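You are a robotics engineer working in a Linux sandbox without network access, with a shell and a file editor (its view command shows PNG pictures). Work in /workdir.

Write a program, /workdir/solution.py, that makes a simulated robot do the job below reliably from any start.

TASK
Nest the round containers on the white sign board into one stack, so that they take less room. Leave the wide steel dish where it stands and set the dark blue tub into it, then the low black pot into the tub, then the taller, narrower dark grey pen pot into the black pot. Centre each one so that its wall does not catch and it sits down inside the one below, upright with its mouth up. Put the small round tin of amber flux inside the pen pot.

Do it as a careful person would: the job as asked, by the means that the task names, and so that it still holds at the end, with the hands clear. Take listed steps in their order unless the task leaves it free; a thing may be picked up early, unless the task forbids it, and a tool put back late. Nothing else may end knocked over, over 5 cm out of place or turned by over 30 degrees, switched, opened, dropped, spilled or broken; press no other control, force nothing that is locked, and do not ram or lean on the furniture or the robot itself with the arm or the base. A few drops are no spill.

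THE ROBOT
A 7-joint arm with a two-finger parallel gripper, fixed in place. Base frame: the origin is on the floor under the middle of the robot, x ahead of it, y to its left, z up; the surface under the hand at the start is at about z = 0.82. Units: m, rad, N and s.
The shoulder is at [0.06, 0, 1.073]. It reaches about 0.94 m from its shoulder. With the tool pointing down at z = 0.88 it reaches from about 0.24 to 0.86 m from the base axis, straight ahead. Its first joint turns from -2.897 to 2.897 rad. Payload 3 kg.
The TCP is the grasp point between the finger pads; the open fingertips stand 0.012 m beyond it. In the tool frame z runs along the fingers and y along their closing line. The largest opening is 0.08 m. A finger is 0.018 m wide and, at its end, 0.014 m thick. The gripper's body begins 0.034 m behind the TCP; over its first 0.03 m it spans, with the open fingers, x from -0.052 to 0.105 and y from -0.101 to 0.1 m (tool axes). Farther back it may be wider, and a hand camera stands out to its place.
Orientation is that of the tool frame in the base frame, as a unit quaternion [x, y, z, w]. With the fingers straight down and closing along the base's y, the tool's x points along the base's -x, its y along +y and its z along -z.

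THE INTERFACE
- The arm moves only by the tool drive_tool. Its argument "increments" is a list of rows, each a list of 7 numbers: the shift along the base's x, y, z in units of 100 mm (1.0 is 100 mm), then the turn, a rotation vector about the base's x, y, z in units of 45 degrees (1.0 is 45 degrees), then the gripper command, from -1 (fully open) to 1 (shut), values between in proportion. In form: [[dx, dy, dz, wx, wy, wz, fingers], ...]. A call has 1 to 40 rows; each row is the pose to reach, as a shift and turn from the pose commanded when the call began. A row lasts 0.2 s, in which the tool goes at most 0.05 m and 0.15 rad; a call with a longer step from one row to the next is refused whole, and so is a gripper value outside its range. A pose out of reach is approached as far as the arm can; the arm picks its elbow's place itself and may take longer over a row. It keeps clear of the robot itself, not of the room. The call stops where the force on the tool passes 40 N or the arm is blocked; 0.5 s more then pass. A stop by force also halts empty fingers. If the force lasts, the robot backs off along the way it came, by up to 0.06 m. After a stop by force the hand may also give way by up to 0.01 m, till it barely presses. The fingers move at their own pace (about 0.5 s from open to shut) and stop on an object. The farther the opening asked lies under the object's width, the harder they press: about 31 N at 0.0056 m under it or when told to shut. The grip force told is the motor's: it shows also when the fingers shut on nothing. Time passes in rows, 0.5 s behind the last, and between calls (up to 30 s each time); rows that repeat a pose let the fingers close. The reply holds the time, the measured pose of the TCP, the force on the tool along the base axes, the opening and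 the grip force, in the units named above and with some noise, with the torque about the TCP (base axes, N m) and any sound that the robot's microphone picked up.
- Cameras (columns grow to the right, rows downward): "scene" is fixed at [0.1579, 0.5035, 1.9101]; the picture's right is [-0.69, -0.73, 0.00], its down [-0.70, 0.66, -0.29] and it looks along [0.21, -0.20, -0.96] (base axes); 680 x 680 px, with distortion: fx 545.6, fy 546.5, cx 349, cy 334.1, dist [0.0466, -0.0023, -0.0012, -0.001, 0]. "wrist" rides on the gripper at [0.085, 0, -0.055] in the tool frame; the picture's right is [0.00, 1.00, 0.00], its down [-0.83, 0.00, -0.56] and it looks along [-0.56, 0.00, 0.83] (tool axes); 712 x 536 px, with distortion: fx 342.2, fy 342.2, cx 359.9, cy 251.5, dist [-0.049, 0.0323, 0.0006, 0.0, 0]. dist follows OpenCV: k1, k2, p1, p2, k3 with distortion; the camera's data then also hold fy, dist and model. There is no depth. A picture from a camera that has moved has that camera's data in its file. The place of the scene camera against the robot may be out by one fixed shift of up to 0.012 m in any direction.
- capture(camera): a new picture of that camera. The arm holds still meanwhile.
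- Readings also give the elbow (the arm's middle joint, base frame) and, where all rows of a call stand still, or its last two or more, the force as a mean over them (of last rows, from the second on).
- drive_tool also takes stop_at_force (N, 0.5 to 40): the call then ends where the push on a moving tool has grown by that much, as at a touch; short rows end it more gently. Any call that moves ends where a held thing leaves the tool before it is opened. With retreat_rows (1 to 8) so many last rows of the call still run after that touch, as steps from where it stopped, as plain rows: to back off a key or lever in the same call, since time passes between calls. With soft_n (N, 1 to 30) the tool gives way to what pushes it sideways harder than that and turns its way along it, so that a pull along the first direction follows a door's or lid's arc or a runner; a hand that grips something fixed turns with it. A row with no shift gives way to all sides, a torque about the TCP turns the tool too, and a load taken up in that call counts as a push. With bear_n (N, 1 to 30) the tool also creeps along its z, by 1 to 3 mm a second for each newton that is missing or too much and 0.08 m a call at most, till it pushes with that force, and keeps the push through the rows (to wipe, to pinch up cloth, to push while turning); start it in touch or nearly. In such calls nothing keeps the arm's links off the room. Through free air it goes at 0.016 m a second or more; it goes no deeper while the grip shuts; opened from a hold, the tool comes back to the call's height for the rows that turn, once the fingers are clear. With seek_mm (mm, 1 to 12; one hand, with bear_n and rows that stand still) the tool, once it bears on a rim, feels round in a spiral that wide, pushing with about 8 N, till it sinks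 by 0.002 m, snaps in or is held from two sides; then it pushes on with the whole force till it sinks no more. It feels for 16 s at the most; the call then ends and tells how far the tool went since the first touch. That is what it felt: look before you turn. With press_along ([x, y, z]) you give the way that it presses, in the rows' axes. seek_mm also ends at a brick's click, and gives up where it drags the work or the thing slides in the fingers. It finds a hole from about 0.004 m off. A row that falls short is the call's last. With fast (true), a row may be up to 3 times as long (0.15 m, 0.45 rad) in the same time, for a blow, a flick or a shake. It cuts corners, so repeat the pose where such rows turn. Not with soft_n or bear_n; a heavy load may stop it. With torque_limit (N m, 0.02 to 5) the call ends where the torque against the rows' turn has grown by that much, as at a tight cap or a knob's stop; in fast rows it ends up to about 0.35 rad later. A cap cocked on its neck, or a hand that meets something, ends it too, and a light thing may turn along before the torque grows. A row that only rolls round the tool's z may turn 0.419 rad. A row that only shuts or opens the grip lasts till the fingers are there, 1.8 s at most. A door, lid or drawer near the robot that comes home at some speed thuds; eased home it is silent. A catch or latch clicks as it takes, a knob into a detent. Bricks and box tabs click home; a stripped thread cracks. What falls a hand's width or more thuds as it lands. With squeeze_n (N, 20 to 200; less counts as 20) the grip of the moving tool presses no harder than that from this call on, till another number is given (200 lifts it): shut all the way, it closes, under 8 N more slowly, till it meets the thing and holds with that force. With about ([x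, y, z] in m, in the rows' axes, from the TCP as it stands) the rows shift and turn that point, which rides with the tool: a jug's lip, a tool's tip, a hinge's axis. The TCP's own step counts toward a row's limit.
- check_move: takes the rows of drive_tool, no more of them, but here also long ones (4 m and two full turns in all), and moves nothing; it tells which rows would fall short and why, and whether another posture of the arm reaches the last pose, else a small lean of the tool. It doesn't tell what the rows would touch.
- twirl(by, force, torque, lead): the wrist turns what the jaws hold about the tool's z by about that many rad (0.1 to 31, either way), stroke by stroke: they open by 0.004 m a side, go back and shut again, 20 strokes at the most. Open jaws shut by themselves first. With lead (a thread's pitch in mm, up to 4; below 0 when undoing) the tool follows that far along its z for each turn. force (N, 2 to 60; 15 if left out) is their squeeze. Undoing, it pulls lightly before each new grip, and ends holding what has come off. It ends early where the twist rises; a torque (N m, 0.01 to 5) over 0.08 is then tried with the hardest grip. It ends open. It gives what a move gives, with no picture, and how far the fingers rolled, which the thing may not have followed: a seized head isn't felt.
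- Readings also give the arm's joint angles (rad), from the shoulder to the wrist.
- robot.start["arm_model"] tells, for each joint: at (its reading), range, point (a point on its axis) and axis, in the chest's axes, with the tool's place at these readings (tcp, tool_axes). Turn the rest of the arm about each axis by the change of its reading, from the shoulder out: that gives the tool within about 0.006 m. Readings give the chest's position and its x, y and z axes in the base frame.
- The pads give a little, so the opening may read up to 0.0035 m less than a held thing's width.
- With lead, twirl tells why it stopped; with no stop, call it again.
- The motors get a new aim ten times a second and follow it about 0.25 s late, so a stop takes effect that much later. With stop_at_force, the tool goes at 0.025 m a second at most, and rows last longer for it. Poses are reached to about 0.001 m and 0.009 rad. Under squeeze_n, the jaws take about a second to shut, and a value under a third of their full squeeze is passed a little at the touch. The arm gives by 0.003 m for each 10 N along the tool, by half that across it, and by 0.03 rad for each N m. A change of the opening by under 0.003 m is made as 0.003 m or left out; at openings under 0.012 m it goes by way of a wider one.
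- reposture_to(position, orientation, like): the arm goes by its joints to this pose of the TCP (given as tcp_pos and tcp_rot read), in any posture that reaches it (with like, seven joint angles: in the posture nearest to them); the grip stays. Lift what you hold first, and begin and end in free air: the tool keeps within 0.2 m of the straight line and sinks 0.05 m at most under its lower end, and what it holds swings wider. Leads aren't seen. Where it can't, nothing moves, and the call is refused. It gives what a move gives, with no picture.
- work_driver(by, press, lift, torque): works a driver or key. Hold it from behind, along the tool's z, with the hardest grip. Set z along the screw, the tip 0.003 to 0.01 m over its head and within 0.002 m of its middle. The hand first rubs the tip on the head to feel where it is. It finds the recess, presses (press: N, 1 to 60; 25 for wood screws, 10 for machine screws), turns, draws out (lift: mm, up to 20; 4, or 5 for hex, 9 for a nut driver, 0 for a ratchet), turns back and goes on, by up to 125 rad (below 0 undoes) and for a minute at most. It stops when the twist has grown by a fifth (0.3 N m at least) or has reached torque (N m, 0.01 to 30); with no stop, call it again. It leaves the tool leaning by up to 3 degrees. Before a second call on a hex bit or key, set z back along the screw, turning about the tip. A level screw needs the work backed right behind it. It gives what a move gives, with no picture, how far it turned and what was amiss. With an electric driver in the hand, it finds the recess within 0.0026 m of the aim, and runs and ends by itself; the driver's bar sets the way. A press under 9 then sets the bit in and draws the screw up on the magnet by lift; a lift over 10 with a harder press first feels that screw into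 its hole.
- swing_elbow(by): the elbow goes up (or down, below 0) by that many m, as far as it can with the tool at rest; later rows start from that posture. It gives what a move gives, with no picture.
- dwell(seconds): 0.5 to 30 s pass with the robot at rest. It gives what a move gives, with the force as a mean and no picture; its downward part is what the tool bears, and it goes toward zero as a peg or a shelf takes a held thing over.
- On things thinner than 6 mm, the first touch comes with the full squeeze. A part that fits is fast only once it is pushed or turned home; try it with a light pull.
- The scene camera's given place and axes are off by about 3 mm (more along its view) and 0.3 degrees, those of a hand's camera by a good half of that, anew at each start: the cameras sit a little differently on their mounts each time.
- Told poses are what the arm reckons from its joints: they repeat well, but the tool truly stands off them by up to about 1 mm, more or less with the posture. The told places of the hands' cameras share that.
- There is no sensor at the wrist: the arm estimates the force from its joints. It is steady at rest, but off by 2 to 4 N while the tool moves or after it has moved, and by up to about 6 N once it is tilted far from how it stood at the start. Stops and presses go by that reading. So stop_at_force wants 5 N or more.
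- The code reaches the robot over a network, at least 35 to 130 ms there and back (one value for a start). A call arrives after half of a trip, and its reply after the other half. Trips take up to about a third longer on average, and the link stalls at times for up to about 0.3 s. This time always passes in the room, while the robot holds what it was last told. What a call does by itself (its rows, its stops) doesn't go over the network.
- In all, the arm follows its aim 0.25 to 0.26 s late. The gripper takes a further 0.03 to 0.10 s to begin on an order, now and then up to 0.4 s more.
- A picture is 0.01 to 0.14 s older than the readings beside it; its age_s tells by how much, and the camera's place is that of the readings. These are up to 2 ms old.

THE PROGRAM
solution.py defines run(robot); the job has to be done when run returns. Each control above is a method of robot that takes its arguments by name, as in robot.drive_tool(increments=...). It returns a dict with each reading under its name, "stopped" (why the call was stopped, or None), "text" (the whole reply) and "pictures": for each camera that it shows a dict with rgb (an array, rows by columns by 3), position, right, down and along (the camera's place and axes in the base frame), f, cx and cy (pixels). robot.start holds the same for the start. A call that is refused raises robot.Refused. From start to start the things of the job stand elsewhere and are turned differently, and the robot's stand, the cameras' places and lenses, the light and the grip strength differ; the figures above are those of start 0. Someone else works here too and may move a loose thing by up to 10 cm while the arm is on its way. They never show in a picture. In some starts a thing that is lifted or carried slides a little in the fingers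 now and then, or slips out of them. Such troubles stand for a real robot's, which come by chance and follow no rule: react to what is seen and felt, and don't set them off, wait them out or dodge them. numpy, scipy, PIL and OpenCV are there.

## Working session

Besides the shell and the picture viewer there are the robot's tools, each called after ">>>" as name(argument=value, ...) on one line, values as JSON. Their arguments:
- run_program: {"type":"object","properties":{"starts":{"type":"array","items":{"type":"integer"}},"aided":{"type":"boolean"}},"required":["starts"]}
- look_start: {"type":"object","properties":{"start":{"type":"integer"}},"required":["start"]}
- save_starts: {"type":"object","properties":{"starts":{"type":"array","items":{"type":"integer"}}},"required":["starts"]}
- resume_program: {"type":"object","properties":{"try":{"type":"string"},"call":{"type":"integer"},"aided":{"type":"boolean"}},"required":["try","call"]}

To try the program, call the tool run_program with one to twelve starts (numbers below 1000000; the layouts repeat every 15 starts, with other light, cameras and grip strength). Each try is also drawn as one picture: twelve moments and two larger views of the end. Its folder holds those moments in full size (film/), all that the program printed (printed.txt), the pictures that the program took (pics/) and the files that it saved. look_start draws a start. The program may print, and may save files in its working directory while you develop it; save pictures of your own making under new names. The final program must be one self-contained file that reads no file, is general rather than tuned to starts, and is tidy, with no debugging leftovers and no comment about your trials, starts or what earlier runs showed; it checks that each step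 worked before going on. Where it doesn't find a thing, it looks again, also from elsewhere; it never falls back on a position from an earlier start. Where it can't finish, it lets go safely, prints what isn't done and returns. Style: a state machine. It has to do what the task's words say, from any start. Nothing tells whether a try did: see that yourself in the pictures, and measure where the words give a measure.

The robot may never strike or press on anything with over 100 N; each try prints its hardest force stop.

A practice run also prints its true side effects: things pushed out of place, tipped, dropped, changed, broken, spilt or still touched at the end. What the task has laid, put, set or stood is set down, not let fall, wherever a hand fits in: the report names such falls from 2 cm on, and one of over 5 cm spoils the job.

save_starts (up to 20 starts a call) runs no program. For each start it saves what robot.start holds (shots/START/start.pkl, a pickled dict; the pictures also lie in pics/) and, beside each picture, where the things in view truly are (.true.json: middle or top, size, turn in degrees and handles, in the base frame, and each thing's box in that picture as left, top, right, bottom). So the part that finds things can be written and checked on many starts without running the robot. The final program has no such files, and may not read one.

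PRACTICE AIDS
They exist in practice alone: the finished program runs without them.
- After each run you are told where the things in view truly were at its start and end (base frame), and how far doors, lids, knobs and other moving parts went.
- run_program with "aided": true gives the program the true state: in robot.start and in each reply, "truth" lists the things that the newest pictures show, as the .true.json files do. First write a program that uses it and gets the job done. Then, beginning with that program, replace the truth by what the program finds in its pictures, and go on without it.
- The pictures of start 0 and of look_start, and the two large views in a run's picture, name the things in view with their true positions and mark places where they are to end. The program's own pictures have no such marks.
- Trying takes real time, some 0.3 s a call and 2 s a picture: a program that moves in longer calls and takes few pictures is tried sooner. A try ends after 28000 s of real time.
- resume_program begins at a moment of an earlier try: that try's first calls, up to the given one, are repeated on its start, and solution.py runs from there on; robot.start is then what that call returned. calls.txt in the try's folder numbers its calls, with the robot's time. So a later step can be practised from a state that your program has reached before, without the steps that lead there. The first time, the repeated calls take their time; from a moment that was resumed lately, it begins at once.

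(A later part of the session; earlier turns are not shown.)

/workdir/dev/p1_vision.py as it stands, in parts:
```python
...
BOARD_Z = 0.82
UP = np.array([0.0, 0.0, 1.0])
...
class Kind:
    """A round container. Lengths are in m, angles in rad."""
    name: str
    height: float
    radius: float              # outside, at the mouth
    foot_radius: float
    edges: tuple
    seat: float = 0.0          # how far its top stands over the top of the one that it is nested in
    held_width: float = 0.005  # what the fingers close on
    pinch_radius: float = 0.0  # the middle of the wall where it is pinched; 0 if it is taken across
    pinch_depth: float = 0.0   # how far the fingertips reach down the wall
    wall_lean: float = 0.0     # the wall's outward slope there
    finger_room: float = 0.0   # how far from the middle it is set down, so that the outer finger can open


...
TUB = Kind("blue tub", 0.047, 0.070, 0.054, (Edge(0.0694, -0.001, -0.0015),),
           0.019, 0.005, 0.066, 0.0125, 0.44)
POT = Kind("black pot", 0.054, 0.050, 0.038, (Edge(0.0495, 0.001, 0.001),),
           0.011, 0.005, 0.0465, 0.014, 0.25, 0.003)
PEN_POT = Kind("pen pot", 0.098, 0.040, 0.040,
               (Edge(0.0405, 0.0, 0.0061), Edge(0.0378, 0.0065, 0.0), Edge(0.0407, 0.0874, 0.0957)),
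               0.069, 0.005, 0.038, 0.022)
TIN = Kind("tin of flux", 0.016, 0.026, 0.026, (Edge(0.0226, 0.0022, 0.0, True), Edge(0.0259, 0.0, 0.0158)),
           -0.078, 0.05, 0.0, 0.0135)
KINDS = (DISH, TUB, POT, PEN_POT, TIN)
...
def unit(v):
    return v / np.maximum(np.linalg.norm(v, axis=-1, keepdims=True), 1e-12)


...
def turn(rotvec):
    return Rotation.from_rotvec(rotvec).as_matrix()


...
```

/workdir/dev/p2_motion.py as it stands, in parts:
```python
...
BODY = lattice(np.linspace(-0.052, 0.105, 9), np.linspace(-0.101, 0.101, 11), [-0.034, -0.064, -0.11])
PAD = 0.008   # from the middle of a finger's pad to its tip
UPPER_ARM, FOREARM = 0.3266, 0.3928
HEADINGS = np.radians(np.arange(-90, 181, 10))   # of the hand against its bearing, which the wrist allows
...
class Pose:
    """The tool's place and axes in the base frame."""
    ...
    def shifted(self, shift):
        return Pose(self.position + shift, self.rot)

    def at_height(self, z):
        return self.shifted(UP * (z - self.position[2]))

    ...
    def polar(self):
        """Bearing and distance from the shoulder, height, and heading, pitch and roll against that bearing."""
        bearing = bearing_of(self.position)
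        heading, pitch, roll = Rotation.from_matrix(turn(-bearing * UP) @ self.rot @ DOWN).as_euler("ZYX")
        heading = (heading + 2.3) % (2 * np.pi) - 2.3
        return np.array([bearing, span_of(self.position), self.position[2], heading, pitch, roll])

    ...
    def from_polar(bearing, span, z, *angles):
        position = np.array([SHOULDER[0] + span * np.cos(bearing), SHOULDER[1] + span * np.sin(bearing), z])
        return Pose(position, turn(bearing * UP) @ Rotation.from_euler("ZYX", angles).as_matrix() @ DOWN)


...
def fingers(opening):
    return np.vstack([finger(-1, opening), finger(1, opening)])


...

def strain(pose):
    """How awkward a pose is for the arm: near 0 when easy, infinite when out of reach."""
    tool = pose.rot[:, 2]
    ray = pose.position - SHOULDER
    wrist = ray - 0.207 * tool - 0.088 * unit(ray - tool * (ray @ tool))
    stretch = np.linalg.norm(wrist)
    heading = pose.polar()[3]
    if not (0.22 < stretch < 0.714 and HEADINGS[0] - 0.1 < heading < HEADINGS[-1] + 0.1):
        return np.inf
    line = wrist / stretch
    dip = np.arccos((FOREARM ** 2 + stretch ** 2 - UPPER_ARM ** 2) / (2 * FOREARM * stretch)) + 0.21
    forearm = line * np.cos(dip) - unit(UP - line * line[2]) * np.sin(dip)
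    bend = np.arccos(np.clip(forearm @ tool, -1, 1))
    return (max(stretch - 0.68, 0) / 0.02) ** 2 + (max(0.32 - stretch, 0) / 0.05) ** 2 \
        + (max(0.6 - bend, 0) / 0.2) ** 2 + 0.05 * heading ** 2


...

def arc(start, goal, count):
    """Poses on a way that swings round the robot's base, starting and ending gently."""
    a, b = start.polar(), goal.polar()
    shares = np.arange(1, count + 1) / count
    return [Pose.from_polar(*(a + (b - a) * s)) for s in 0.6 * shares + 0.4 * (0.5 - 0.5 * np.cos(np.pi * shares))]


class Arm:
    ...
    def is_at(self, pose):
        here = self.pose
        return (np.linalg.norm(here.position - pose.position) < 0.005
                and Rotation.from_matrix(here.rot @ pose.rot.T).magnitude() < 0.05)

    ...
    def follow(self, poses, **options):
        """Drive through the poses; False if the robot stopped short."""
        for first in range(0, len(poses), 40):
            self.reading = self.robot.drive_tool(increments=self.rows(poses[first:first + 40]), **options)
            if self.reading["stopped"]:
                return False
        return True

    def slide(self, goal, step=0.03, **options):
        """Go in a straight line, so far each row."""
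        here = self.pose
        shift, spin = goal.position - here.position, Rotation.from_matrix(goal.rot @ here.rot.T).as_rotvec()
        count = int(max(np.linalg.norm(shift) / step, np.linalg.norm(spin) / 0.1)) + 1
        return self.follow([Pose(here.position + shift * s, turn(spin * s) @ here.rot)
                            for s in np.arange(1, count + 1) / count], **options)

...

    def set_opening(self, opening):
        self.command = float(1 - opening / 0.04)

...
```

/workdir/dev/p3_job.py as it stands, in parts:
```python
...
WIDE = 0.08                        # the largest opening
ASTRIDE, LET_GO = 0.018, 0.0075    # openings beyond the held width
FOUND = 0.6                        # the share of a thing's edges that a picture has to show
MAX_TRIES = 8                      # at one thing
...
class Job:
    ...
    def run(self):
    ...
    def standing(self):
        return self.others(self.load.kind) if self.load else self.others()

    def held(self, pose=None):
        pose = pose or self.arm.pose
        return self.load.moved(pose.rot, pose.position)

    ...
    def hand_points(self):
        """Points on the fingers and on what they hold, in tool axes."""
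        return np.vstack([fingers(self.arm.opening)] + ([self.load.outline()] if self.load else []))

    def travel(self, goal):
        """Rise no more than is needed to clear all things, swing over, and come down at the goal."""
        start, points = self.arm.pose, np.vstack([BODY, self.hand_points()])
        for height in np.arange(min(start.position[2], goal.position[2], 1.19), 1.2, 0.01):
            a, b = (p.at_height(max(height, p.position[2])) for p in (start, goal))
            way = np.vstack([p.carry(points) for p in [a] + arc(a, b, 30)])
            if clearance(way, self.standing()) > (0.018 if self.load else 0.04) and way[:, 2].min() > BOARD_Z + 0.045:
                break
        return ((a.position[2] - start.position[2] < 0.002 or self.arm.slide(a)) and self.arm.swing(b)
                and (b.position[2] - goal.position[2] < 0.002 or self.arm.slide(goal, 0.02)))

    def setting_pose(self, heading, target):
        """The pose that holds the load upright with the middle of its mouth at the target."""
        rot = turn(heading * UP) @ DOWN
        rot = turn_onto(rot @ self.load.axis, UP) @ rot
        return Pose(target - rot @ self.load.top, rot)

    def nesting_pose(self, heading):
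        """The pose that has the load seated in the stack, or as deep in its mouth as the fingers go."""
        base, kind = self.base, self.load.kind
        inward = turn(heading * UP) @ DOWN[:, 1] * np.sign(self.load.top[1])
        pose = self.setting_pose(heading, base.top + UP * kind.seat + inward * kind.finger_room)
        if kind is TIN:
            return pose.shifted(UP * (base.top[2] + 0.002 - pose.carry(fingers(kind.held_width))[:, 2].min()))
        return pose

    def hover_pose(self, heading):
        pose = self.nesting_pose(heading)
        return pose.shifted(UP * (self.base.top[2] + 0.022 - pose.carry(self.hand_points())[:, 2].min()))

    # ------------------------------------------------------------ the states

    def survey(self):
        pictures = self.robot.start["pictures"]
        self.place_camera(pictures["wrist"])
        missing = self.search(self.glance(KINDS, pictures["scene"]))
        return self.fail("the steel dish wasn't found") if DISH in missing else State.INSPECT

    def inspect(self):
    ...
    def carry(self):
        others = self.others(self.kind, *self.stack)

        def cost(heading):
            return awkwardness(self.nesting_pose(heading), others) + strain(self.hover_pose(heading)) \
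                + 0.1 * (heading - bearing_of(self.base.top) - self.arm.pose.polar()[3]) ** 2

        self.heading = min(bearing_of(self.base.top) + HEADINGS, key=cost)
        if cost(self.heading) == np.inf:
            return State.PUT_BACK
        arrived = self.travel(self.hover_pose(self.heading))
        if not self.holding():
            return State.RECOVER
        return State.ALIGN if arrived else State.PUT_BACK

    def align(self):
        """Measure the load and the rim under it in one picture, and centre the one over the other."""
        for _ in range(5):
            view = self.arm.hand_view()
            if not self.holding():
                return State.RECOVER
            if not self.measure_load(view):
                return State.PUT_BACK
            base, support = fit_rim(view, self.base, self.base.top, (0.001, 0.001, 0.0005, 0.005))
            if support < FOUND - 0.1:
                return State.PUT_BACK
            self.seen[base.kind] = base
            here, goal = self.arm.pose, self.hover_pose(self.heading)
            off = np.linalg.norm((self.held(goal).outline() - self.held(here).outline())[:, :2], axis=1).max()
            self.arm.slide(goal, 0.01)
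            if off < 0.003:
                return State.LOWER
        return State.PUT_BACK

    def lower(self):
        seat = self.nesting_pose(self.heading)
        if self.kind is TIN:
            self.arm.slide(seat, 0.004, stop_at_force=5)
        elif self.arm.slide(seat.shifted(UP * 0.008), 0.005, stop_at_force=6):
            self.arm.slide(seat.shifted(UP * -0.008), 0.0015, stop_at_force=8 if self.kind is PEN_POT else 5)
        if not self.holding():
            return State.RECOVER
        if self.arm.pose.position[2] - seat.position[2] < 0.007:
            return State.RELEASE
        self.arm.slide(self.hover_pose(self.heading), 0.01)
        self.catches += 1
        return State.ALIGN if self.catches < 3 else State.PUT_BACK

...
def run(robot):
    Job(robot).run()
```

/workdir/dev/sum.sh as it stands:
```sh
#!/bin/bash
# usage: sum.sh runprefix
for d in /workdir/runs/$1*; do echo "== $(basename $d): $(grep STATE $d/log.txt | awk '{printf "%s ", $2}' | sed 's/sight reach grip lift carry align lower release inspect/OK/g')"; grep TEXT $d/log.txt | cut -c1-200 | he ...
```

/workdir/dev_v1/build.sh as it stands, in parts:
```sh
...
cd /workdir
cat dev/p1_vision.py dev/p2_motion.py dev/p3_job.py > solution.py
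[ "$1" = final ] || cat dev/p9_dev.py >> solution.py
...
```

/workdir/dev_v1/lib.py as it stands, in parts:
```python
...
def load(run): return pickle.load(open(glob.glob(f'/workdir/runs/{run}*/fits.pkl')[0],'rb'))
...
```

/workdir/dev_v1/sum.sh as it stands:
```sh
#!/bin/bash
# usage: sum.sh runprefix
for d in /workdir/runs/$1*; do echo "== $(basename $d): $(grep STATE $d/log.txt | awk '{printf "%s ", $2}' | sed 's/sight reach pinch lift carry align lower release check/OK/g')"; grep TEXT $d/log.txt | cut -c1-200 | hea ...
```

View /workdir/runs/022_start25/film.png

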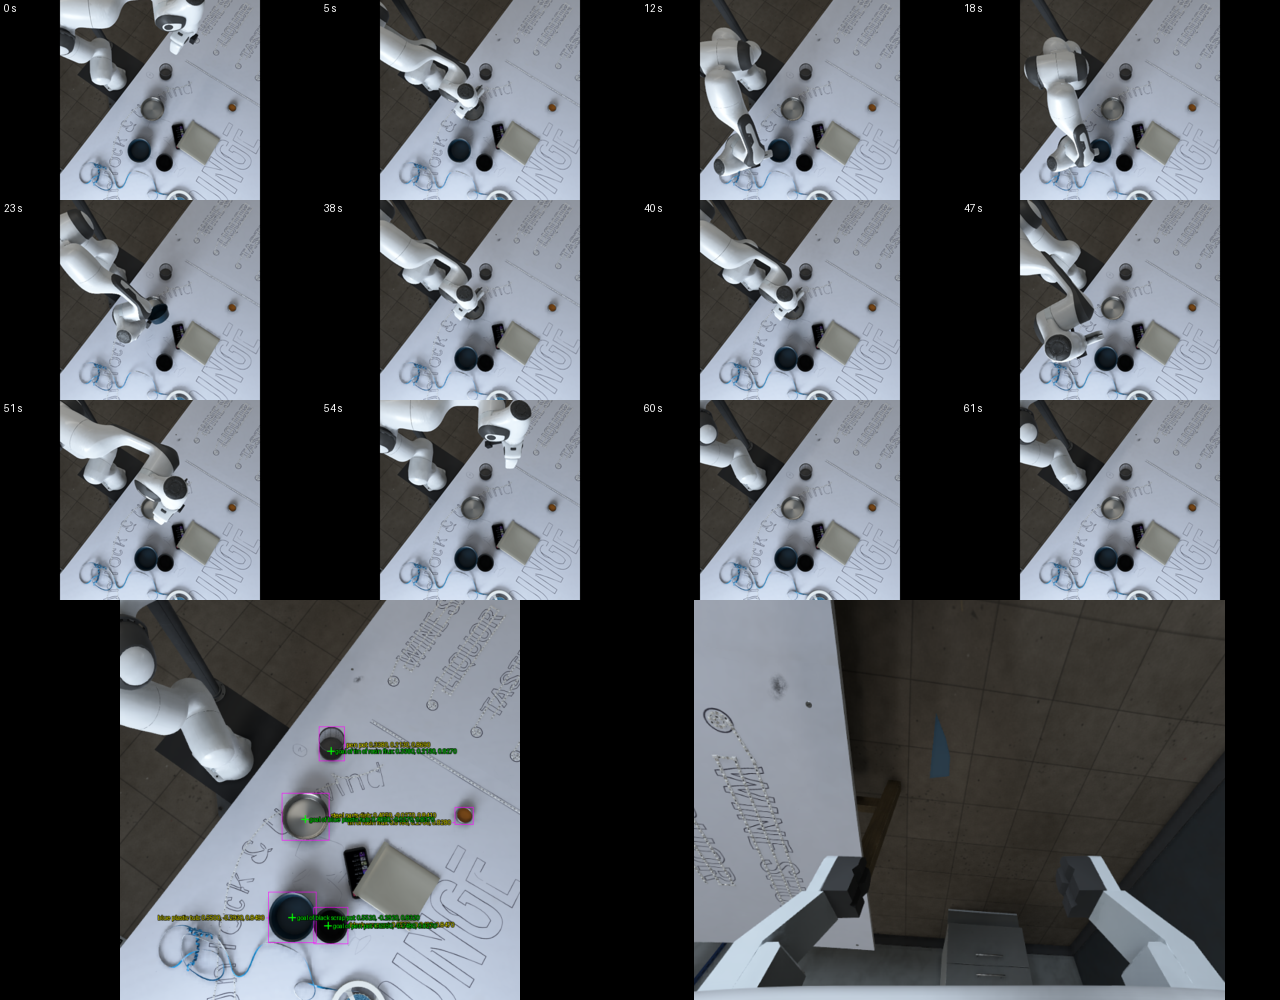

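```bash
cd /workdir; cat dev/t_slide.py; cat dev/lib.py; python3 dev/t_slide.py 022 | cut -c1-200 | head -70
```

```text
exec(open('/workdir/dev/lib.py').read())
np.set_printoptions(precision=1,suppress=True,linewidth=200)
for d in sorted(sum([glob.glob(f'/workdir/runs/{r}*/fits.pkl') for r in sys.argv[1:]],[])):
    L=[];last=None
    for f in pickle.load(open(d,'rb')):
        if f['truth'] and np.allclose(f['pivot'],f['reading']['tcp_pos']):
            R=Rotation.from_quat(f['reading']['tcp_rot']).as_matrix()
            c=R.T@(np.array(f['truth']['centre'])-f['reading']['tcp_pos'])*1000
            if last and last[0]==f['kind'] and f['state']!='lift':
                if np.linalg.norm(c-last[1])>0.3: L.append(str(c-last[1]))
            elif not last or last[0]!=f['kind'] or np.linalg.norm(c-last[1])>0.05: L.append('| %s %s'%(f['kind'][:5],c))
            last=(f['kind'],c)
    print(d.split('/')[3],' '.join(L))
import sys,json,pickle,time,glob
exec(open('/workdir/dev/p1_vision.py').read())
exec(open('/workdir/dev/p2_motion.py').read())
KN={k.name:k for k in KINDS}
def load(run): return pickle.load(open(glob.glob(f'/workdir/runs/{run}*/fits.pkl')[0],'rb'))
def mkview(f,shift=None):
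    v=View(f['pic'],f['shift'] if shift is None else shift)
    v.free=np.unpackbits(f['free'])[:v.grey.size].reshape(v.grey.shape).astype(np.float32)
    return v
def crop(v,pic,pts,draw=(),S=4,pad=14,gamma=1.0,size=None):
    px=v.project(pts); x0,y0=np.maximum(px.min(0)-pad,0).astype(int); x1,y1=np.minimum(px.max(0)+pad,[711,535]).astype(int)
    im=np.asarray(pic['rgb'])[y0:y1,x0:x1]
    if size: S=size/max(im.shape[:2])
    im=(255*(im/255.)**gamma).astype(np.uint8)
    im=cv2.resize(im,None,fx=S,fy=S,interpolation=cv2.INTER_CUBIC)
    for p,c in draw:
        if p.shape[-1]==3: p=v.project(p)
        for q in p.reshape(-1,2):
            cv2.circle(im,(int(round((q[0]-x0+.5)*S-.5)),int(round((q[1]-y0+.5)*S-.5))),1,c,-1)
    if size:
        o=np.zeros((size+2,size+2,3),np.uint8); o[:im.shape[0],:im.shape[1]]=im; im=o
    return im
def save(name,ims,cols=2):
    while len(ims)%cols: ims.append(np.zeros_like(ims[0]))
    cv2.imwrite(f'/workdir/pics/{name}.png',np.vstack([np.hstack(ims[i:i+cols]) for i in range(0,len(ims),cols)])[...,::-1])
def truth_thing(f):
    k=KN[f['kind']]; t=f['truth']
    return Thing(k,np.array(t['centre'])+UP*k.height/2,UP)
def panel(f,size=500,gamma=0.6,whole=False,tr=True):
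    v=mkview(f); k=KN[f['kind']]; r=Thing(k,f['res'][0],f['res'][1]); d=[(edge_pixels(v,r,spokes(r.axis,72))[0],(0,255,0))]
    if f['truth'] and tr: d.append((truth_thing(f).top+spokes(UP,72)*k.radius,(255,0,0)))
    return crop(v,f['pic'],r.outline() if whole else r.top+spokes(r.axis,48)*k.radius*1.1,d,size=size,gamma=gamma)
022_start15 | blue  [ 5.4 49.1 51.9] [-0.4 -3.7  4. ] | black [-0.8 38.7 35.7] | black [  0.4 -34.9  36.1] | black [  0.7 -35.7  34.9] [1.  0.2 3.9] [ 0.3 -0.1 -0.4] | pen p [  0.5 -35.2  39.1] [-0.4 
022_start16 | blue  [  0.3 -47.8  50.6] [-0.1  0.6  0.4] | black [ 2.4 36.7 38.2] [ 0.1 -0.6  0.3] | pen p [ 0.8 37.1 39.7] [-0.5 -0.3 -0.1] | tin o [1.  0.7 9. ] [-2.  -1.2 -0.1]
022_start17 | blue  [ 1.8 41.9 61.9] [ 1.8 -9.4  6.6] [-0.4 -0.2 -0. ] | black [  1.1 -37.5  35. ] [-0.3  1.5  4.6] | pen p [  0.3 -37.   38.7] [-0.1 -0.1 -0.4] | tin o [ 1.5 -0.6  5.7] | tin o [ 1.2 
022_start18 | blue  [ 4.5 48.7 49.6] [0.7 0.3 0.3] [-0.3 -0.7  0.1] | black [ -0.9 -36.5  37.1] [-0.   0.6  0. ] | pen p [  0.3 -36.2  38.6] [-0.  -0.5  0.2] | tin o [-1.2 -0.1  9. ] [-1.5  0.2 -0.6]
022_start19 | blue  [ 0.3 49.6 46.8] [ -6.2 -19.5  27.3] | blue  [-1.6 42.4 64.8] | blue  [ 0.2 46.9 51.7] [ 0.7 -2.3  2.8] | black [ -0.1 -36.7  36.9] [0.5 0.5 0.4] | pen p [  0.6 -37.3  39.7] [ 0.5 
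022_start20 | blue  [ 2.4 47.5 52.2] [-0.2 -0.1  0.7] | black [  0.  -37.4  35.5] [ 0.1 -0.  -0.3] | pen p [ -0.5 -37.2  37.4] [-0.1  0.4  0.8] | tin o [ 1.1 -0.3  6.7] [-0.4  0.3  0.6]
022_start21 | blue  [ -0.3 -49.7  49.1] [1.1 2.3 1.8] [-0.7 -0.2 -0. ] | black [  0.5 -37.6  35.5] [0.2 1.9 0.4] | pen p [-0.1 26.1 46.8] [-1.3  9.9 -4. ] [0.5 0.5 1.1] | tin o [0.  1.  9.3] [-1.5 -1.
022_start22 | blue  [-0.2 49.3 50.4] [-0.3 -0.2  0.6] | black [ -1.6 -34.9  35.8] [ 0.8 -0.5  0.1] | pen p [  0.1 -34.9  38.8] [ 0.1 -1.4 -0.5] | tin o [-1.6 -2.2 10.1] [-2.8  2.  -1. ]
022_start23 | blue  [  2.3 -49.3  48.5] [0.5 1.  0. ] | black [ 0.5 37.5 36.9] [-0.1 -0.4  0.2] | pen p [ -0.5 -37.7  38.1] [0.2 0.3 0.1] | tin o [-0.9 -0.6  6.2] [1.1 0.7 0.7]
022_start24 | blue  [-1.  49.8 47.5] [ 0.  -0.5  0.4] [-0.6  0.9 -0.2] | black [ 0.6 36.9 37.7] [ 0.2 -0.4  1.3] [ 0.2 -1.   0.4] | pen p [  0.3 -35.9  39.5] [-0.3 -0.9  0.3] | tin o [-0.   0.2  7.5] 
022_start25 | blue  [-0.1 48.  50.5] [-56.2  -5.1 -16.2]
022_start26 | blue  [ 4.5 48.5 49.3] [-0.2 -0.2  0.3] | black [ -0.7 -36.2  37.3] [-0.1  0.1  0.4] | pen p [  0.6 -36.9  38.2] [-0.8 -0.4 -0.7] | tin o [-2.  -0.4  9.3] [ 0.4 -0.2 -0.1]
```

```bash
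cd /workdir; ls runs/022_start19/pics | grep png | head -20; python3 - <<'EOF'
import cv2,numpy as np,glob
fs=['runs/022_start25/pics/017_wrist.png','runs/022_start25/pics/021_wrist.png']+sorted(glob.glob('runs/022_start19/pics/*_wrist.png'))[4:6]
ims=[cv2.imread(f) for f in fs]
cv2.imwrite('pics/a.png',np.vstack([np.hstack(ims[:2]),np.hstack(ims[2:4])])); print(fs)
EOF
```

```text
000_scene.png
000_wrist.png
002_wrist.png
004_scene.png
006_wrist.png
011_wrist.png
017_wrist.png
021_wrist.png
031_wrist.png
033_wrist.png
035_wrist.png
038_wrist.png
039_scene.png
041_wrist.png
046_wrist.png
052_wrist.png
065_wrist.png
066_scene.png
068_wrist.png
073_wrist.png
['runs/022_start25/pics/017_wrist.png', 'runs/022_start25/pics/021_wrist.png', 'runs/022_start19/pics/017_wrist.png', 'runs/022_start19/pics/021_wrist.png']
```

View /workdir/pics/a.png

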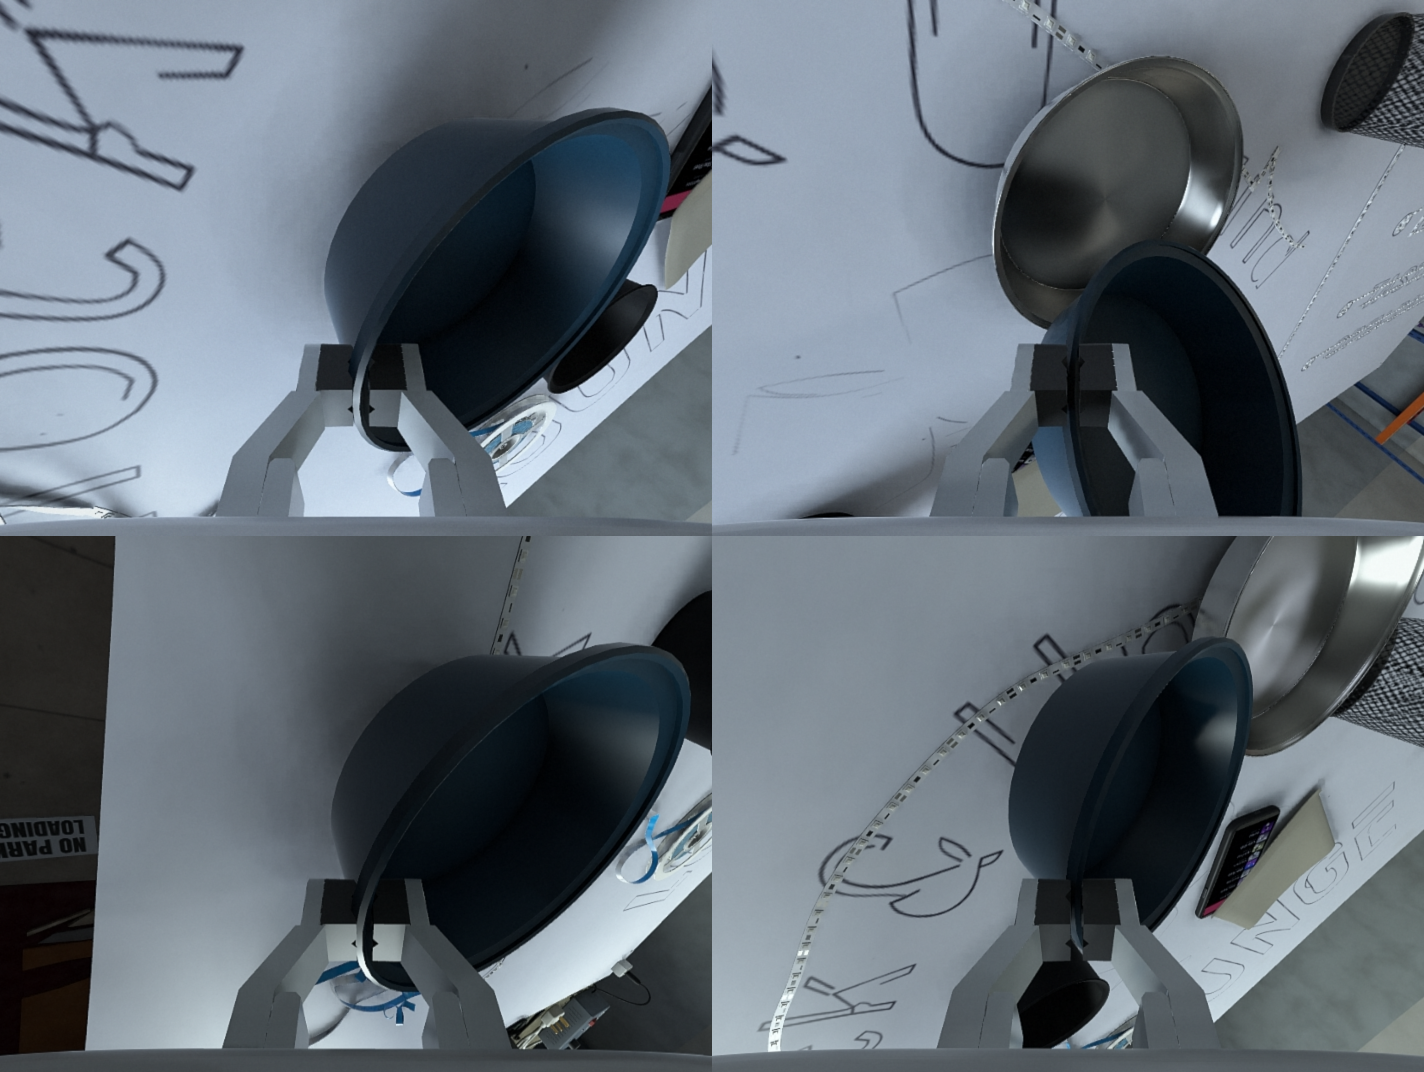

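```bash
cd /workdir; rm -rf dev_v2; cp -r dev dev_v2
python3 - <<'EOF'
import re
def sub(path, old, new):
    s=open(path).read(); assert s.count(old)==1,(path,old,s.count(old)); open(path,'w').write(s.replace(old,new))
V,M,J='dev/p1_vision.py','dev/p2_motion.py','dev/p3_job.py'
sub(V,"""    finger_room: float = 0.0   # how far from the middle it is set down, so that the outer finger can open
""","""    sag: float = 0.0           # how much lower it may come to hang if it slides in the fingers
    rock: float = 0.0          # its tilt as it is set down, which keeps the outer finger off the rim below
""")
sub(V,"0.019, 0.005, 0.066, 0.0125, 0.44)","0.019, 0.005, 0.0655, 0.023, 0.3, 0.04, 0.1)")
sub(V,"0.011, 0.005, 0.0465, 0.014, 0.25, 0.003)","0.011, 0.005, 0.0465, 0.023, 0.25, 0.02, 0.1)")
sub(V,"0.069, 0.005, 0.038, 0.022)","0.069, 0.005, 0.038, 0.026, 0.0, 0.01)")
sub(V,"-0.078, 0.05, 0.0, 0.0135)","-0.078, 0.05, 0.0, 0.014, 0.0, 0.005)")

sub(M,'''def strain(pose):''','''def rise_over(points, things, margin):
    """How far these points have to rise to pass over the things, and over flat clutter on the board."""
    rise = BOARD_Z + CLUTTER + margin - points[:, 2].min()
    for thing in things:
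        outline = thing.outline()
        extent = np.linalg.norm((outline - thing.middle)[:, :2], axis=1).max()
        over = np.linalg.norm((points - thing.middle)[:, :2], axis=1) < extent + 0.035
        rise = np.max(outline[:, 2].max() + margin - points[over, 2], initial=rise)
    return max(rise, 0.0)


def strain(pose):''')
sub(M,"UPPER_ARM, FOREARM","CLUTTER = 0.02   # the height of other things on the board\nUPPER_ARM, FOREARM")
sub(M,'''def arc(start, goal, count):
    """Poses on a way that swings round the robot's base, starting and ending gently."""
    a, b = start.polar(), goal.polar()
    shares = np.arange(1, count + 1) / count
    return [Pose.from_polar(*(a + (b - a) * s)) for s in 0.6 * shares + 0.4 * (0.5 - 0.5 * np.cos(np.pi * shares))]
''','''def rows_between(a, b, step):
    """How many rows it takes from one pose to another, at this step each."""
    return max(np.linalg.norm(b.position - a.position) / step, Rotation.from_matrix(b.rot @ a.rot.T).magnitude() / 0.11)


def between(a, b, share):
    spin = Rotation.from_matrix(b.rot @ a.rot.T).as_rotvec()
    return Pose(a.position + (b.position - a.position) * share, turn(spin * share) @ a.rot)


def arc(start, goal):
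    """Poses on a way round the robot's base, which keeps the arm clear of itself and the wrist within its range."""
    return [Pose.from_polar(*values) for values in np.linspace(start.polar(), goal.polar(), 41)]
''')
s=open(M).read()
a=s.index("    def slide(self, goal"); b=s.index("    def set_opening")
s=s[:a]+'''    def trace(self, way, step=0.03, **options):
        """Go through the poses in straight lines, so far each row at the most."""
        way = [self.pose] + way
        marks = np.cumsum([0] + [rows_between(a, b, step) + 1e-6 for a, b in zip(way, way[1:])])
        places = np.interp(np.linspace(0, marks[-1], int(marks[-1]) + 2)[1:], marks, np.arange(len(way)))
        legs = np.minimum(places.astype(int), len(way) - 2)
        return self.follow([between(way[i], way[i + 1], place - i) for i, place in zip(legs, places)], **options)

    def slide(self, goal, step=0.03, **options):
        return self.trace([goal], step, **options)

'''+s[b:]
open(M,'w').write(s)

s=open(J).read()
a=s.index("    def travel(self, goal)"); b=s.index("    def setting_pose")
s=s[:a]+'''    def travel(self, goal):
        """Swing over to the goal, nowhere higher than is needed to pass over all things."""
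        way, points = arc(self.arm.pose, goal), np.vstack([BODY, self.hand_points()])
        margin = GAP + (self.load.kind.sag if self.load else GAP)
        places = np.array([pose.position for pose in way])
        needed = places[:, 2] + [rise_over(pose.carry(points), self.standing(), margin) for pose in way]
        apart = np.linalg.norm((places[:, None] - places)[..., :2], axis=2)
        way = [pose.at_height(z) for pose, z in zip(way, np.max(needed - 1.5 * apart, axis=1))]
        return ((self.arm.is_at(way[0]) or self.arm.slide(way[0], 0.02)) and self.arm.trace(way[1:])
                and (way[-1].position[2] - goal.position[2] < 0.001 or self.arm.slide(goal, 0.02)))

'''+s[b:]
a=s.index("    def nesting_pose"); b=s.index("    # ------------------------------------------------------------ the states")
s=s[:a]+'''    def nesting_pose(self, heading):
        """The pose that has the load on its seat in the stack, or as deep in its mouth as the fingers go."""
        base, kind = self.base, self.load.kind
        pose = self.setting_pose(heading, base.top + UP * kind.seat)
        if kind is TIN:
            return pose.shifted(UP * (base.top[2] + 0.002 - pose.carry(fingers(kind.held_width))[:, 2].min()))
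        inward = unit((self.held(pose).top - pose.position) * [1, 1, 0])
        toe, rock = self.held(pose).foot + inward * kind.foot_radius, turn(np.cross(UP, inward) * kind.rock)
        return Pose(toe + rock @ (pose.position - toe), rock @ pose.rot)

    def hover_pose(self, heading, gap=GAP):
        pose = self.nesting_pose(heading)
        return pose.shifted(UP * (self.base.top[2] + gap - pose.carry(self.hand_points())[:, 2].min()))

'''+s[b:]
open(J,'w').write(s)
sub(J,"FOUND = 0.6 ","GAP = 0.02                         # between a load and what it passes over\nFOUND = 0.6 ")
sub(J,"ASTRIDE, LET_GO = 0.018, 0.0075 ","ASTRIDE, LET_GO = 0.02, 0.012   ")
sub(J,"arrived = self.travel(self.hover_pose(self.heading))","arrived = self.travel(self.hover_pose(self.heading, GAP + self.kind.sag))")
sub(J,"""            off = np.linalg.norm((self.held(goal).outline() - self.held(here).outline())[:, :2], axis=1).max()
            self.arm.slide(goal, 0.01)
            if off < 0.003:
""","""            off = np.linalg.norm(self.held(goal).outline() - self.held(here).outline(), axis=1).max()
            self.arm.slide(goal, 0.01)
            if off < 0.004:
""")
sub(J,"self.arm.slide(seat.shifted(UP * -0.008), 0.0015, stop_at_force=8 if self.kind is PEN_POT else 5)",
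      "self.arm.slide(seat.shifted(UP * (-0.003 if self.kind.rock else -0.008)), 0.0015, stop_at_force=6)")
EOF
dev/build.sh
```

```text
built
```

>>> run_program(starts=[15,17,19,25], aided=true)

```text
start 15: the program ran to its end; ended at 152 s after 103 calls; force stops 0; side effects: none; picture: runs/023_start15/film.png
truly, at the start (base frame, m): blue plastic tub middle [0.636, 0.212, 0.843], turned -45.0 degrees; steel parts dish middle [0.426, 0.118, 0.842], turned 176.0 degrees; black scrap pot middle [0.728, 0.305, 0.847], turned -46.0 degrees; pen pot middle [0.146, 0.61, 0.869], turned -157.0 degrees; tin of rosin flux middle [0.442, 0.759, 0.828], turned 101.0 degrees; curled blue liner scrap middle [0.689, -0.046, 0.834], its own corners [[0.764, -0.073, 0.837], [0.689, -0.002, 0.829], [0.69, 0.002, 0.827], [0.76, -0.07, 0.837]], 66% lying open
truly, at the end (base frame, m): blue plastic tub middle [0.424, 0.118, 0.858], turned -4.0 degrees; steel parts dish middle [0.426, 0.118, 0.842], turned 177.0 degrees; black scrap pot middle [0.421, 0.119, 0.866], turned -36.0 degrees; pen pot middle [0.421, 0.118, 0.912], turned 118.0 degrees; tin of rosin flux middle [0.422, 0.118, 0.875], turned -41.0 degrees; curled blue liner scrap middle [0.689, -0.046, 0.834], its own corners [[0.764, -0.073, 0.837], [0.689, -0.002, 0.829], [0.69, 0.002, 0.827], [0.76, -0.07, 0.837]], 66% lying open
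truly, parts that move: black smartphone side button slides from 0 (shut) to 1 (open) mm: -0 at the start, -0 to -0 on the way, -0 at the end
Done: the tub, the black pot and the pen pot are nested in the dish, with the tin inside.

start 17: the program ran to its end; ended at 155 s after 114 calls; force stops 0; side effects: none; picture: runs/023_start17/film.png
truly, at the start (base frame, m): blue plastic tub middle [0.54, 0.106, 0.845], turned 46.0 degrees; steel parts dish middle [0.35, 0.228, 0.842], turned -156.0 degrees; black scrap pot middle [0.735, 0.389, 0.847], turned -34.0 degrees; pen pot middle [0.213, 0.536, 0.87], turned -170.0 degrees; tin of rosin flux middle [0.24, 0.704, 0.828], turned -59.0 degrees
truly, at the end (base frame, m): blue plastic tub middle [0.347, 0.228, 0.859], turned 98.0 degrees; steel parts dish middle [0.349, 0.227, 0.842], turned -156.0 degrees; black scrap pot middle [0.344, 0.228, 0.866], turned 27.0 degrees; pen pot middle [0.343, 0.228, 0.913], turned 125.0 degrees; tin of rosin flux middle [0.342, 0.229, 0.876], turned -113.0 degrees; black smartphone side button middle [0.567, 0.472, 0.825], slid to -0.0 (shut 0.0, open 0.001); black smartphone middle [0.542, 0.509, 0.825], turned -89.0 degrees
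truly, parts that move: black smartphone side button slides from 0 (shut) to 1 (open) mm: -0 at the start, -0 to -0 on the way, -0 at the end
Done: the tub, the black pot and the pen pot are nested in the dish, with the tin inside.

start 19: the program ran to its end; ended at 144 s after 104 calls; force stops 0; side effects: none; picture: runs/023_start19/film.png
truly, at the start (base frame, m): blue plastic tub middle [0.616, 0.355, 0.844], turned 49.0 degrees; steel parts dish middle [0.324, 0.415, 0.842], turned 21.0 degrees; black scrap pot middle [0.51, 0.536, 0.847], turned 63.0 degrees; pen pot middle [0.138, 0.573, 0.869], turned 70.0 degrees; tin of rosin flux middle [-0.007, 0.865, 0.828], turned -101.0 degrees
truly, at the end (base frame, m): blue plastic tub middle [0.322, 0.418, 0.858], turned 84.0 degrees; steel parts dish middle [0.324, 0.415, 0.842], turned 22.0 degrees; black scrap pot middle [0.326, 0.415, 0.866], turned 60.0 degrees; pen pot middle [0.326, 0.415, 0.912], turned 43.0 degrees; tin of rosin flux middle [0.326, 0.416, 0.875], turned 132.0 degrees; black smartphone middle [0.323, 0.693, 0.825], turned -44.0 degrees
truly, parts that move: black smartphone side button slides from 0 (shut) to 1 (open) mm: -0 at the start, -0 to -0 on the way, -0 at the end
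Done: the tub, the black pot and the pen pot are nested in the dish, with the tin inside.

start 25: the program ran to its end; ended at 145 s after 102 calls; force stops 0; side effects: none; picture: runs/023_start25/film.png
truly, at the start (base frame, m): blue plastic tub middle [0.488, -0.28, 0.843], turned -92.0 degrees; steel parts dish middle [0.407, -0.033, 0.841], turned -156.0 degrees; black scrap pot middle [0.65, -0.25, 0.847], turned -90.0 degrees; pen pot middle [0.338, 0.213, 0.869], turned -6.0 degrees; tin of rosin flux middle [0.819, 0.27, 0.828], turned 80.0 degrees
truly, at the end (base frame, m): blue plastic tub middle [0.406, -0.034, 0.857], turned -17.0 degrees; steel parts dish middle [0.407, -0.033, 0.841], turned -156.0 degrees; black scrap pot middle [0.402, -0.034, 0.865], turned -12.0 degrees; pen pot middle [0.402, -0.034, 0.911], turned -49.0 degrees; tin of rosin flux middle [0.402, -0.037, 0.874], turned 164.0 degrees; black smartphone middle [0.643, -0.073, 0.825], turned -134.0 degrees; black smartphone side button middle [0.635, -0.117, 0.825], slid to -0.0 (shut 0.0, open 0.001); silver foil pouch middle [0.765, -0.038, 0.825]
truly, parts that move: black smartphone side button slides from 0 (shut) to 1 (open) mm: -0 at the start, -0 to -0 on the way, -0 at the end
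Done: the tub, the black pot and the pen pot are nested in the dish, with the tin inside.
```

```bash
cd /workdir; dev/sum.sh 023; python3 dev/t_slide.py 023 | cut -c1-330; for s in 25 19; do cut -c1-170 runs/023_start$s/log.txt | sed 's/ q=\[[^]]*\]//' | grep -v TEXT | awk '/STATE align (blue|black)/{p=1} /STATE sight/{p=0} p'; done
```

```text
== 023_start15: survey inspect OK OK OK OK park 
   TEXT ['heard: thud']
== 023_start17: survey inspect OK OK OK sight reach recover inspect OK park 
== 023_start19: survey inspect OK OK OK OK park 
== 023_start25: survey inspect OK OK OK OK park 
   TEXT ['heard: thud']
023_start15 | blue  [ 4.  60.2 24.9] [-0.3 -0.9  0.1] [-0.7  0.3 -0.9] | black [-1.1 42.7 22. ] [-0.4 -1.1  1.3] [ 0.6 -0.3 -1. ] | pen p [  0.8 -35.1  35.1] [-0.5 -1.7  4. ] [-0.1  0.2  1.2] | tin o [-1.4 -2.7  9.2] [-0.9  2.9  1.7] [-0.2  0.8 -0.4]
023_start17 | blue  [-4.4 57.7 24.3] [ 0.4  0.7 -0. ] [-0.6 -0.4 -0.2] | black [ 0.8 40.5 20.8] [0.4 0.1 0.6] [-0.3 -0.2  0.5] | pen p [ -0.  -37.2  35.2] [ 0.3 -0.   0.4] | tin o [ 0.9 -0.8  4.9] [-0.5  1.3  4.4]
023_start19 | blue  [ 0.  58.3 23.3] [-0.6 -0.5 -0. ] [ 0.4  0.1 -0.3] | black [ -0.2 -41.1  22.9] [-0.4  0.3  1.9] [ 0.9  0.4 -0.7] | pen p [-0.9 36.7 35.5] [-1.  -0.5  3.5] [-0.2  0.2 -1. ] | tin o [-1.9  0.2  7.8] [ 0.4 -0.1  0.4] [-0.3 -0.1 -0.2]
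023_start25 | blue  [ 5.5 58.7 25.4] [-0.3  0.2 -0.3] [ 0.8 -0.4 -0. ] | black [ 0.4 41.1 22.2] [-0.5 -0.1 -0.5] [-0.   0.5  0.4] | pen p [ -0.1 -37.7  35.5] [ 0.6  0.1 -0.1] [-0.2 -0.1  0.2] | tin o [2.2 0.1 7.8] [-1.5  0.7 -0.1] [ 0.5 -0.3  1.1]
STATE align blue tub t=24
  TRUE blue tub [0.403, -0.034, 0.954] tilt 6 z [0.921, 0.987]
  FIT#5 align blue tub sup=0.87 top=[ 0.4027 -0.0297  0.9751] tilt=5.9 d=[-1.5  0.  -1.2] err=[ 1.7  2.9 -2.3] ttilt=6
  FIT#6 align blue tub sup=0.71 top=[ 0.4059 -0.0305  0.9757] tilt=5.2 d=[ 1.7 -0.7 -0.6] err=[ 4.6  2.2 -1.7] ttilt=6
  FIT#7 align steel dish sup=0.97 top=[ 0.4082 -0.0336  0.8632] tilt=0.4 d=[ 0.6 -0.  -0.1] err=[ 1.1 -0.5  1.2] ttilt=0
   mv n=4  p=[0.4448, -0.0809, 0.9337] w=0.0029 F=[0.7, 1.2, 0.4] 
  TRUE blue tub [0.405, -0.035, 0.914] tilt 6 z [0.88, 0.948]
  FIT#8 align blue tub sup=0.90 top=[ 0.4054 -0.0299  0.9349] tilt=6.2 d=[-0.2 -0.6 -0.1] err=[ 1.7  2.9 -2.5] ttilt=6
  FIT#9 align blue tub sup=0.93 top=[ 0.4054 -0.03    0.9349] tilt=6.2 d=[-0.2 -0.6 -0. ] err=[ 1.6  2.8 -2.4] ttilt=6
  FIT#10 align steel dish sup=0.91 top=[ 0.4079 -0.0337  0.8632] tilt=0.4 d=[-0.2 -0.1  0.1] err=[ 0.9 -0.6  1.2] ttilt=0
   mv n=1  p=[0.4447, -0.081, 0.9336] w=0.0029 F=[1.1, 0.7, 0.2] 
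STATE lower blue tub t=27
   mv n=8 6 p=[0.4445, -0.0808, 0.8936] w=0.0029 F=[1.1, 0.0, -0.1] 
   mv n=8 6 p=[0.4443, -0.0804, 0.8822] w=0.0029 F=[1.1, -0.2, 1.1] 
STATE release blue tub t=31
   mv n=3  p=[0.4443, -0.0804, 0.8822] w=0.0168 F=[1.0, -0.2, 1.5] 
   mv n=5  p=[0.4462, -0.0831, 0.9226] w=0.0168 F=[1.1, 0.8, -0.8] 
STATE inspect blue tub t=34
   mv n=2  p=[0.4466, -0.0837, 0.9446] w=0.0798 F=[1.3, 0.2, 0.3] 
   mv n=7  p=[0.4076, -0.0328, 0.9724] w=0.0798 F=[1.3, 0.0, -0.4] 
  TRUE blue tub [0.405, -0.033, 0.857] tilt 0 z [0.834, 0.881]
  FIT#11 inspect blue tub sup=0.92 top=[ 0.4045 -0.0334  0.881 ] tilt=0.9 d=[-3.5  0.5 -1.3] err=[-0.2 -0.3  0.5] ttilt=0
STATE align black pot t=56
  TRUE black pot [0.401, -0.031, 0.953] tilt 6 z [0.919, 0.987]
  FIT#16 align black pot sup=0.96 top=[ 0.3994 -0.0301  0.9794] tilt=5.7 d=[-0.1 -0.4  0.3] err=[ 0.6 -0.6 -0.5] ttilt=6
  FIT#17 align black pot sup=0.96 top=[ 0.3994 -0.0301  0.9794] tilt=5.7 d=[-0.1 -0.4  0.3] err=[ 0.6 -0.6 -0.5] ttilt=6
  FIT#18 align blue tub sup=0.93 top=[ 0.4052 -0.0349  0.8811] tilt=0.8 d=[ 0.8 -1.5  0.2] err=[ 0.5 -1.6  0.6] ttilt=0
   mv n=3  p=[0.4365, -0.0569, 0.9508] w=0.0046 F=[0.1, 1.3, 0.0] 
  TRUE black pot [0.402, -0.032, 0.931] tilt 6 z [0.897, 0.965]
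  FIT#19 align black pot sup=0.98 top=[ 0.4007 -0.0313  0.9574] tilt=5.7 d=[-0.2  0.  -0.3] err=[ 0.9 -0.9 -0.4] ttilt=6
  FIT#20 align black pot sup=0.98 top=[ 0.4007 -0.0313  0.9574] tilt=5.7 d=[-0.2  0.  -0.3] err=[ 0.9 -0.9 -0.4] ttilt=6
  FIT#21 align blue tub sup=0.95 top=[ 0.4054 -0.0349  0.8809] tilt=1.1 d=[ 0.2 -0.  -0.2] err=[ 0.6 -1.5  0.4] ttilt=0
   mv n=1  p=[0.4375, -0.0565, 0.953] w=0.0046 F=[1.3, 1.3, 0.1] 
STATE lower black pot t=59
   mv n=12 6 p=[0.4368, -0.057, 0.8966] w=0.0046 F=[0.1, 0.8, 1.0] 
   mv n=8 6 p=[0.4371, -0.0578, 0.8877] w=0.0046 F=[1.6, 0.5, 2.7] 
STATE release black pot t=64
   mv n=3  p=[0.4365, -0.057, 0.8857] w=0.0165 F=[0.8, 1.0, 0.4] 
   mv n=5  p=[0.4386, -0.0593, 0.9252] w=0.0165 F=[0.6, 1.2, 0.0] 
STATE inspect black pot t=67
   mv n=2  p=[0.4386, -0.0586, 0.9531] w=0.0795 F=[1.3, 1.0, 0.6] 
   mv n=10  p=[0.4049, -0.0353, 0.9821] w=0.0795 F=[0.5, 1.0, -0.7] 
  TRUE blue tub [0.406, -0.034, 0.857] tilt 0 z [0.834, 0.881] | black pot [0.402, -0.033, 0.865] tilt 0 z [0.838, 0.892]
  FIT#22 inspect black pot sup=0.96 top=[ 0.4028 -0.0336  0.893 ] tilt=1.2 d=[-2.5  1.5  1.1] err=[ 0.4 -0.2  1. ] ttilt=0
STATE align blue tub t=24
  TRUE blue tub [0.323, 0.415, 0.952] tilt 6 z [0.919, 0.985]
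  FIT#5 align blue tub sup=0.86 top=[0.3211 0.419  0.9747] tilt=5.4 d=[0.8 0.7 0.1] err=[-0.2  2.6 -0.7] ttilt=6
  FIT#6 align blue tub sup=0.83 top=[0.319  0.4195 0.9732] tilt=6.1 d=[-1.3  1.2 -1.3] err=[-2.1  3.  -2.1] ttilt=6
  FIT#7 align steel dish sup=0.93 top=[0.3239 0.4165 0.8625] tilt=1.5 d=[-0.5  0.3 -0.4] err=[-0.6  1.3 -0.5] ttilt=1
   mv n=4  p=[0.3722, 0.3839, 0.9314] w=0.0029 F=[-1.3, -1.6, -0.6] 
  TRUE blue tub [0.322, 0.416, 0.913] tilt 6 z [0.88, 0.946]
  FIT#8 align blue tub sup=0.90 top=[0.3192 0.4188 0.9363] tilt=5.8 d=[-1.  -1.3  0.9] err=[-0.8  1.5 -0.1] ttilt=6
  FIT#9 align blue tub sup=0.87 top=[0.3189 0.4195 0.9357] tilt=5.7 d=[-1.3 -0.5  0.3] err=[-1.1  2.3 -0.7] ttilt=6
  FIT#10 align steel dish sup=1.00 top=[0.3237 0.4163 0.8628] tilt=1.3 d=[-0.1 -0.2  0.3] err=[-0.7  1.1 -0.2] ttilt=1
   mv n=1  p=[0.372, 0.384, 0.9301] w=0.0029 F=[-1.4, -1.9, -0.9] 
STATE lower blue tub t=27
   mv n=9 6 p=[0.3723, 0.3839, 0.8895] w=0.0029 F=[-0.7, -1.0, -0.7] 
   mv n=8 6 p=[0.3733, 0.385, 0.8791] w=0.0029 F=[1.1, -1.4, 1.7] 
STATE release blue tub t=32
   mv n=3  p=[0.3731, 0.3851, 0.879] w=0.0169 F=[0.0, -1.3, -0.5] 
   mv n=5  p=[0.3752, 0.3834, 0.9185] w=0.0169 F=[-0.5, -0.8, -0.6] 
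STATE inspect blue tub t=35
   mv n=2  p=[0.3751, 0.3831, 0.9443] w=0.0801 F=[-1.2, 0.8, -0.2] 
   mv n=3  p=[0.3247, 0.4157, 0.9723] w=0.0801 F=[0.8, -1.1, -0.7] 
  TRUE blue tub [0.323, 0.417, 0.858] tilt 1 z [0.833, 0.883]
  FIT#11 inspect blue tub sup=0.94 top=[0.3222 0.4179 0.8808] tilt=0.3 d=[-2.   1.4 -1. ] err=[-1.   0.8 -0.7] ttilt=1
STATE align black pot t=55
  TRUE black pot [0.325, 0.416, 0.951] tilt 6 z [0.918, 0.984]
  FIT#16 align black pot sup=0.98 top=[0.3264 0.4145 0.9773] tilt=6.0 d=[ 0.   0.1 -2.1] err=[-0.7  0.3 -0.6] ttilt=6
  FIT#17 align black pot sup=0.98 top=[0.3264 0.4145 0.9773] tilt=6.0 d=[ 0.   0.1 -2.1] err=[-0.7  0.3 -0.6] ttilt=6
  FIT#18 align blue tub sup=0.93 top=[0.3219 0.4178 0.8811] tilt=0.5 d=[-0.3 -0.1  0.3] err=[-1.   0.6 -0.4] ttilt=1
   mv n=2  p=[0.2932, 0.4431, 0.9549] w=0.0044 F=[1.2, -0.7, 0.1] 
  TRUE black pot [0.324, 0.415, 0.933] tilt 6 z [0.9, 0.966]
  FIT#19 align black pot sup=0.92 top=[0.3272 0.4142 0.959 ] tilt=6.3 d=[0.9 0.2 0.5] err=[ 0.8  0.9 -0.8] ttilt=6
  FIT#20 align black pot sup=1.00 top=[0.3259 0.4137 0.9591] tilt=5.9 d=[-0.4 -0.3  0.5] err=[-0.3  0.5 -0.8] ttilt=6
  FIT#21 align blue tub sup=0.91 top=[0.3216 0.4175 0.8812] tilt=0.7 d=[-0.3 -0.3  0.2] err=[-1.2  0.3 -0.3] ttilt=1
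   mv n=1  p=[0.2932, 0.4433, 0.9545] w=0.0044 F=[1.4, -0.5, 0.0] 
STATE lower black pot t=57
   mv n=12 6 p=[0.2927, 0.4441, 0.8999] w=0.0044 F=[-0.3, 0.6, -0.8] 
   mv n=8 6 p=[0.2929, 0.4433, 0.89] w=0.0044 F=[-1.3, -0.5, 3.6] 
STATE release black pot t=62
   mv n=3  p=[0.2938, 0.4427, 0.888] w=0.0176 F=[0.1, -0.7, 0.2] 
   mv n=5  p=[0.2913, 0.4437, 0.9277] w=0.0176 F=[-0.9, -1.0, -0.4] 
STATE inspect black pot t=65
   mv n=2  p=[0.2914, 0.444, 0.9528] w=0.0801 F=[-1.3, -1.8, -0.5] 
   mv n=3  p=[0.3212, 0.4173, 0.9821] w=0.0801 F=[-0.4, -1.0, -1.8] 
  TRUE blue tub [0.322, 0.418, 0.858] tilt 1 z [0.833, 0.883] | black pot [0.324, 0.415, 0.866] tilt 1 z [0.838, 0.894]
  FIT#22 inspect black pot sup=0.93 top=[0.3252 0.4154 0.8938] tilt=1.6 d=[ 3.7 -2.2  1.5] err=[ 1.  -0.4  0.8] ttilt=1
```

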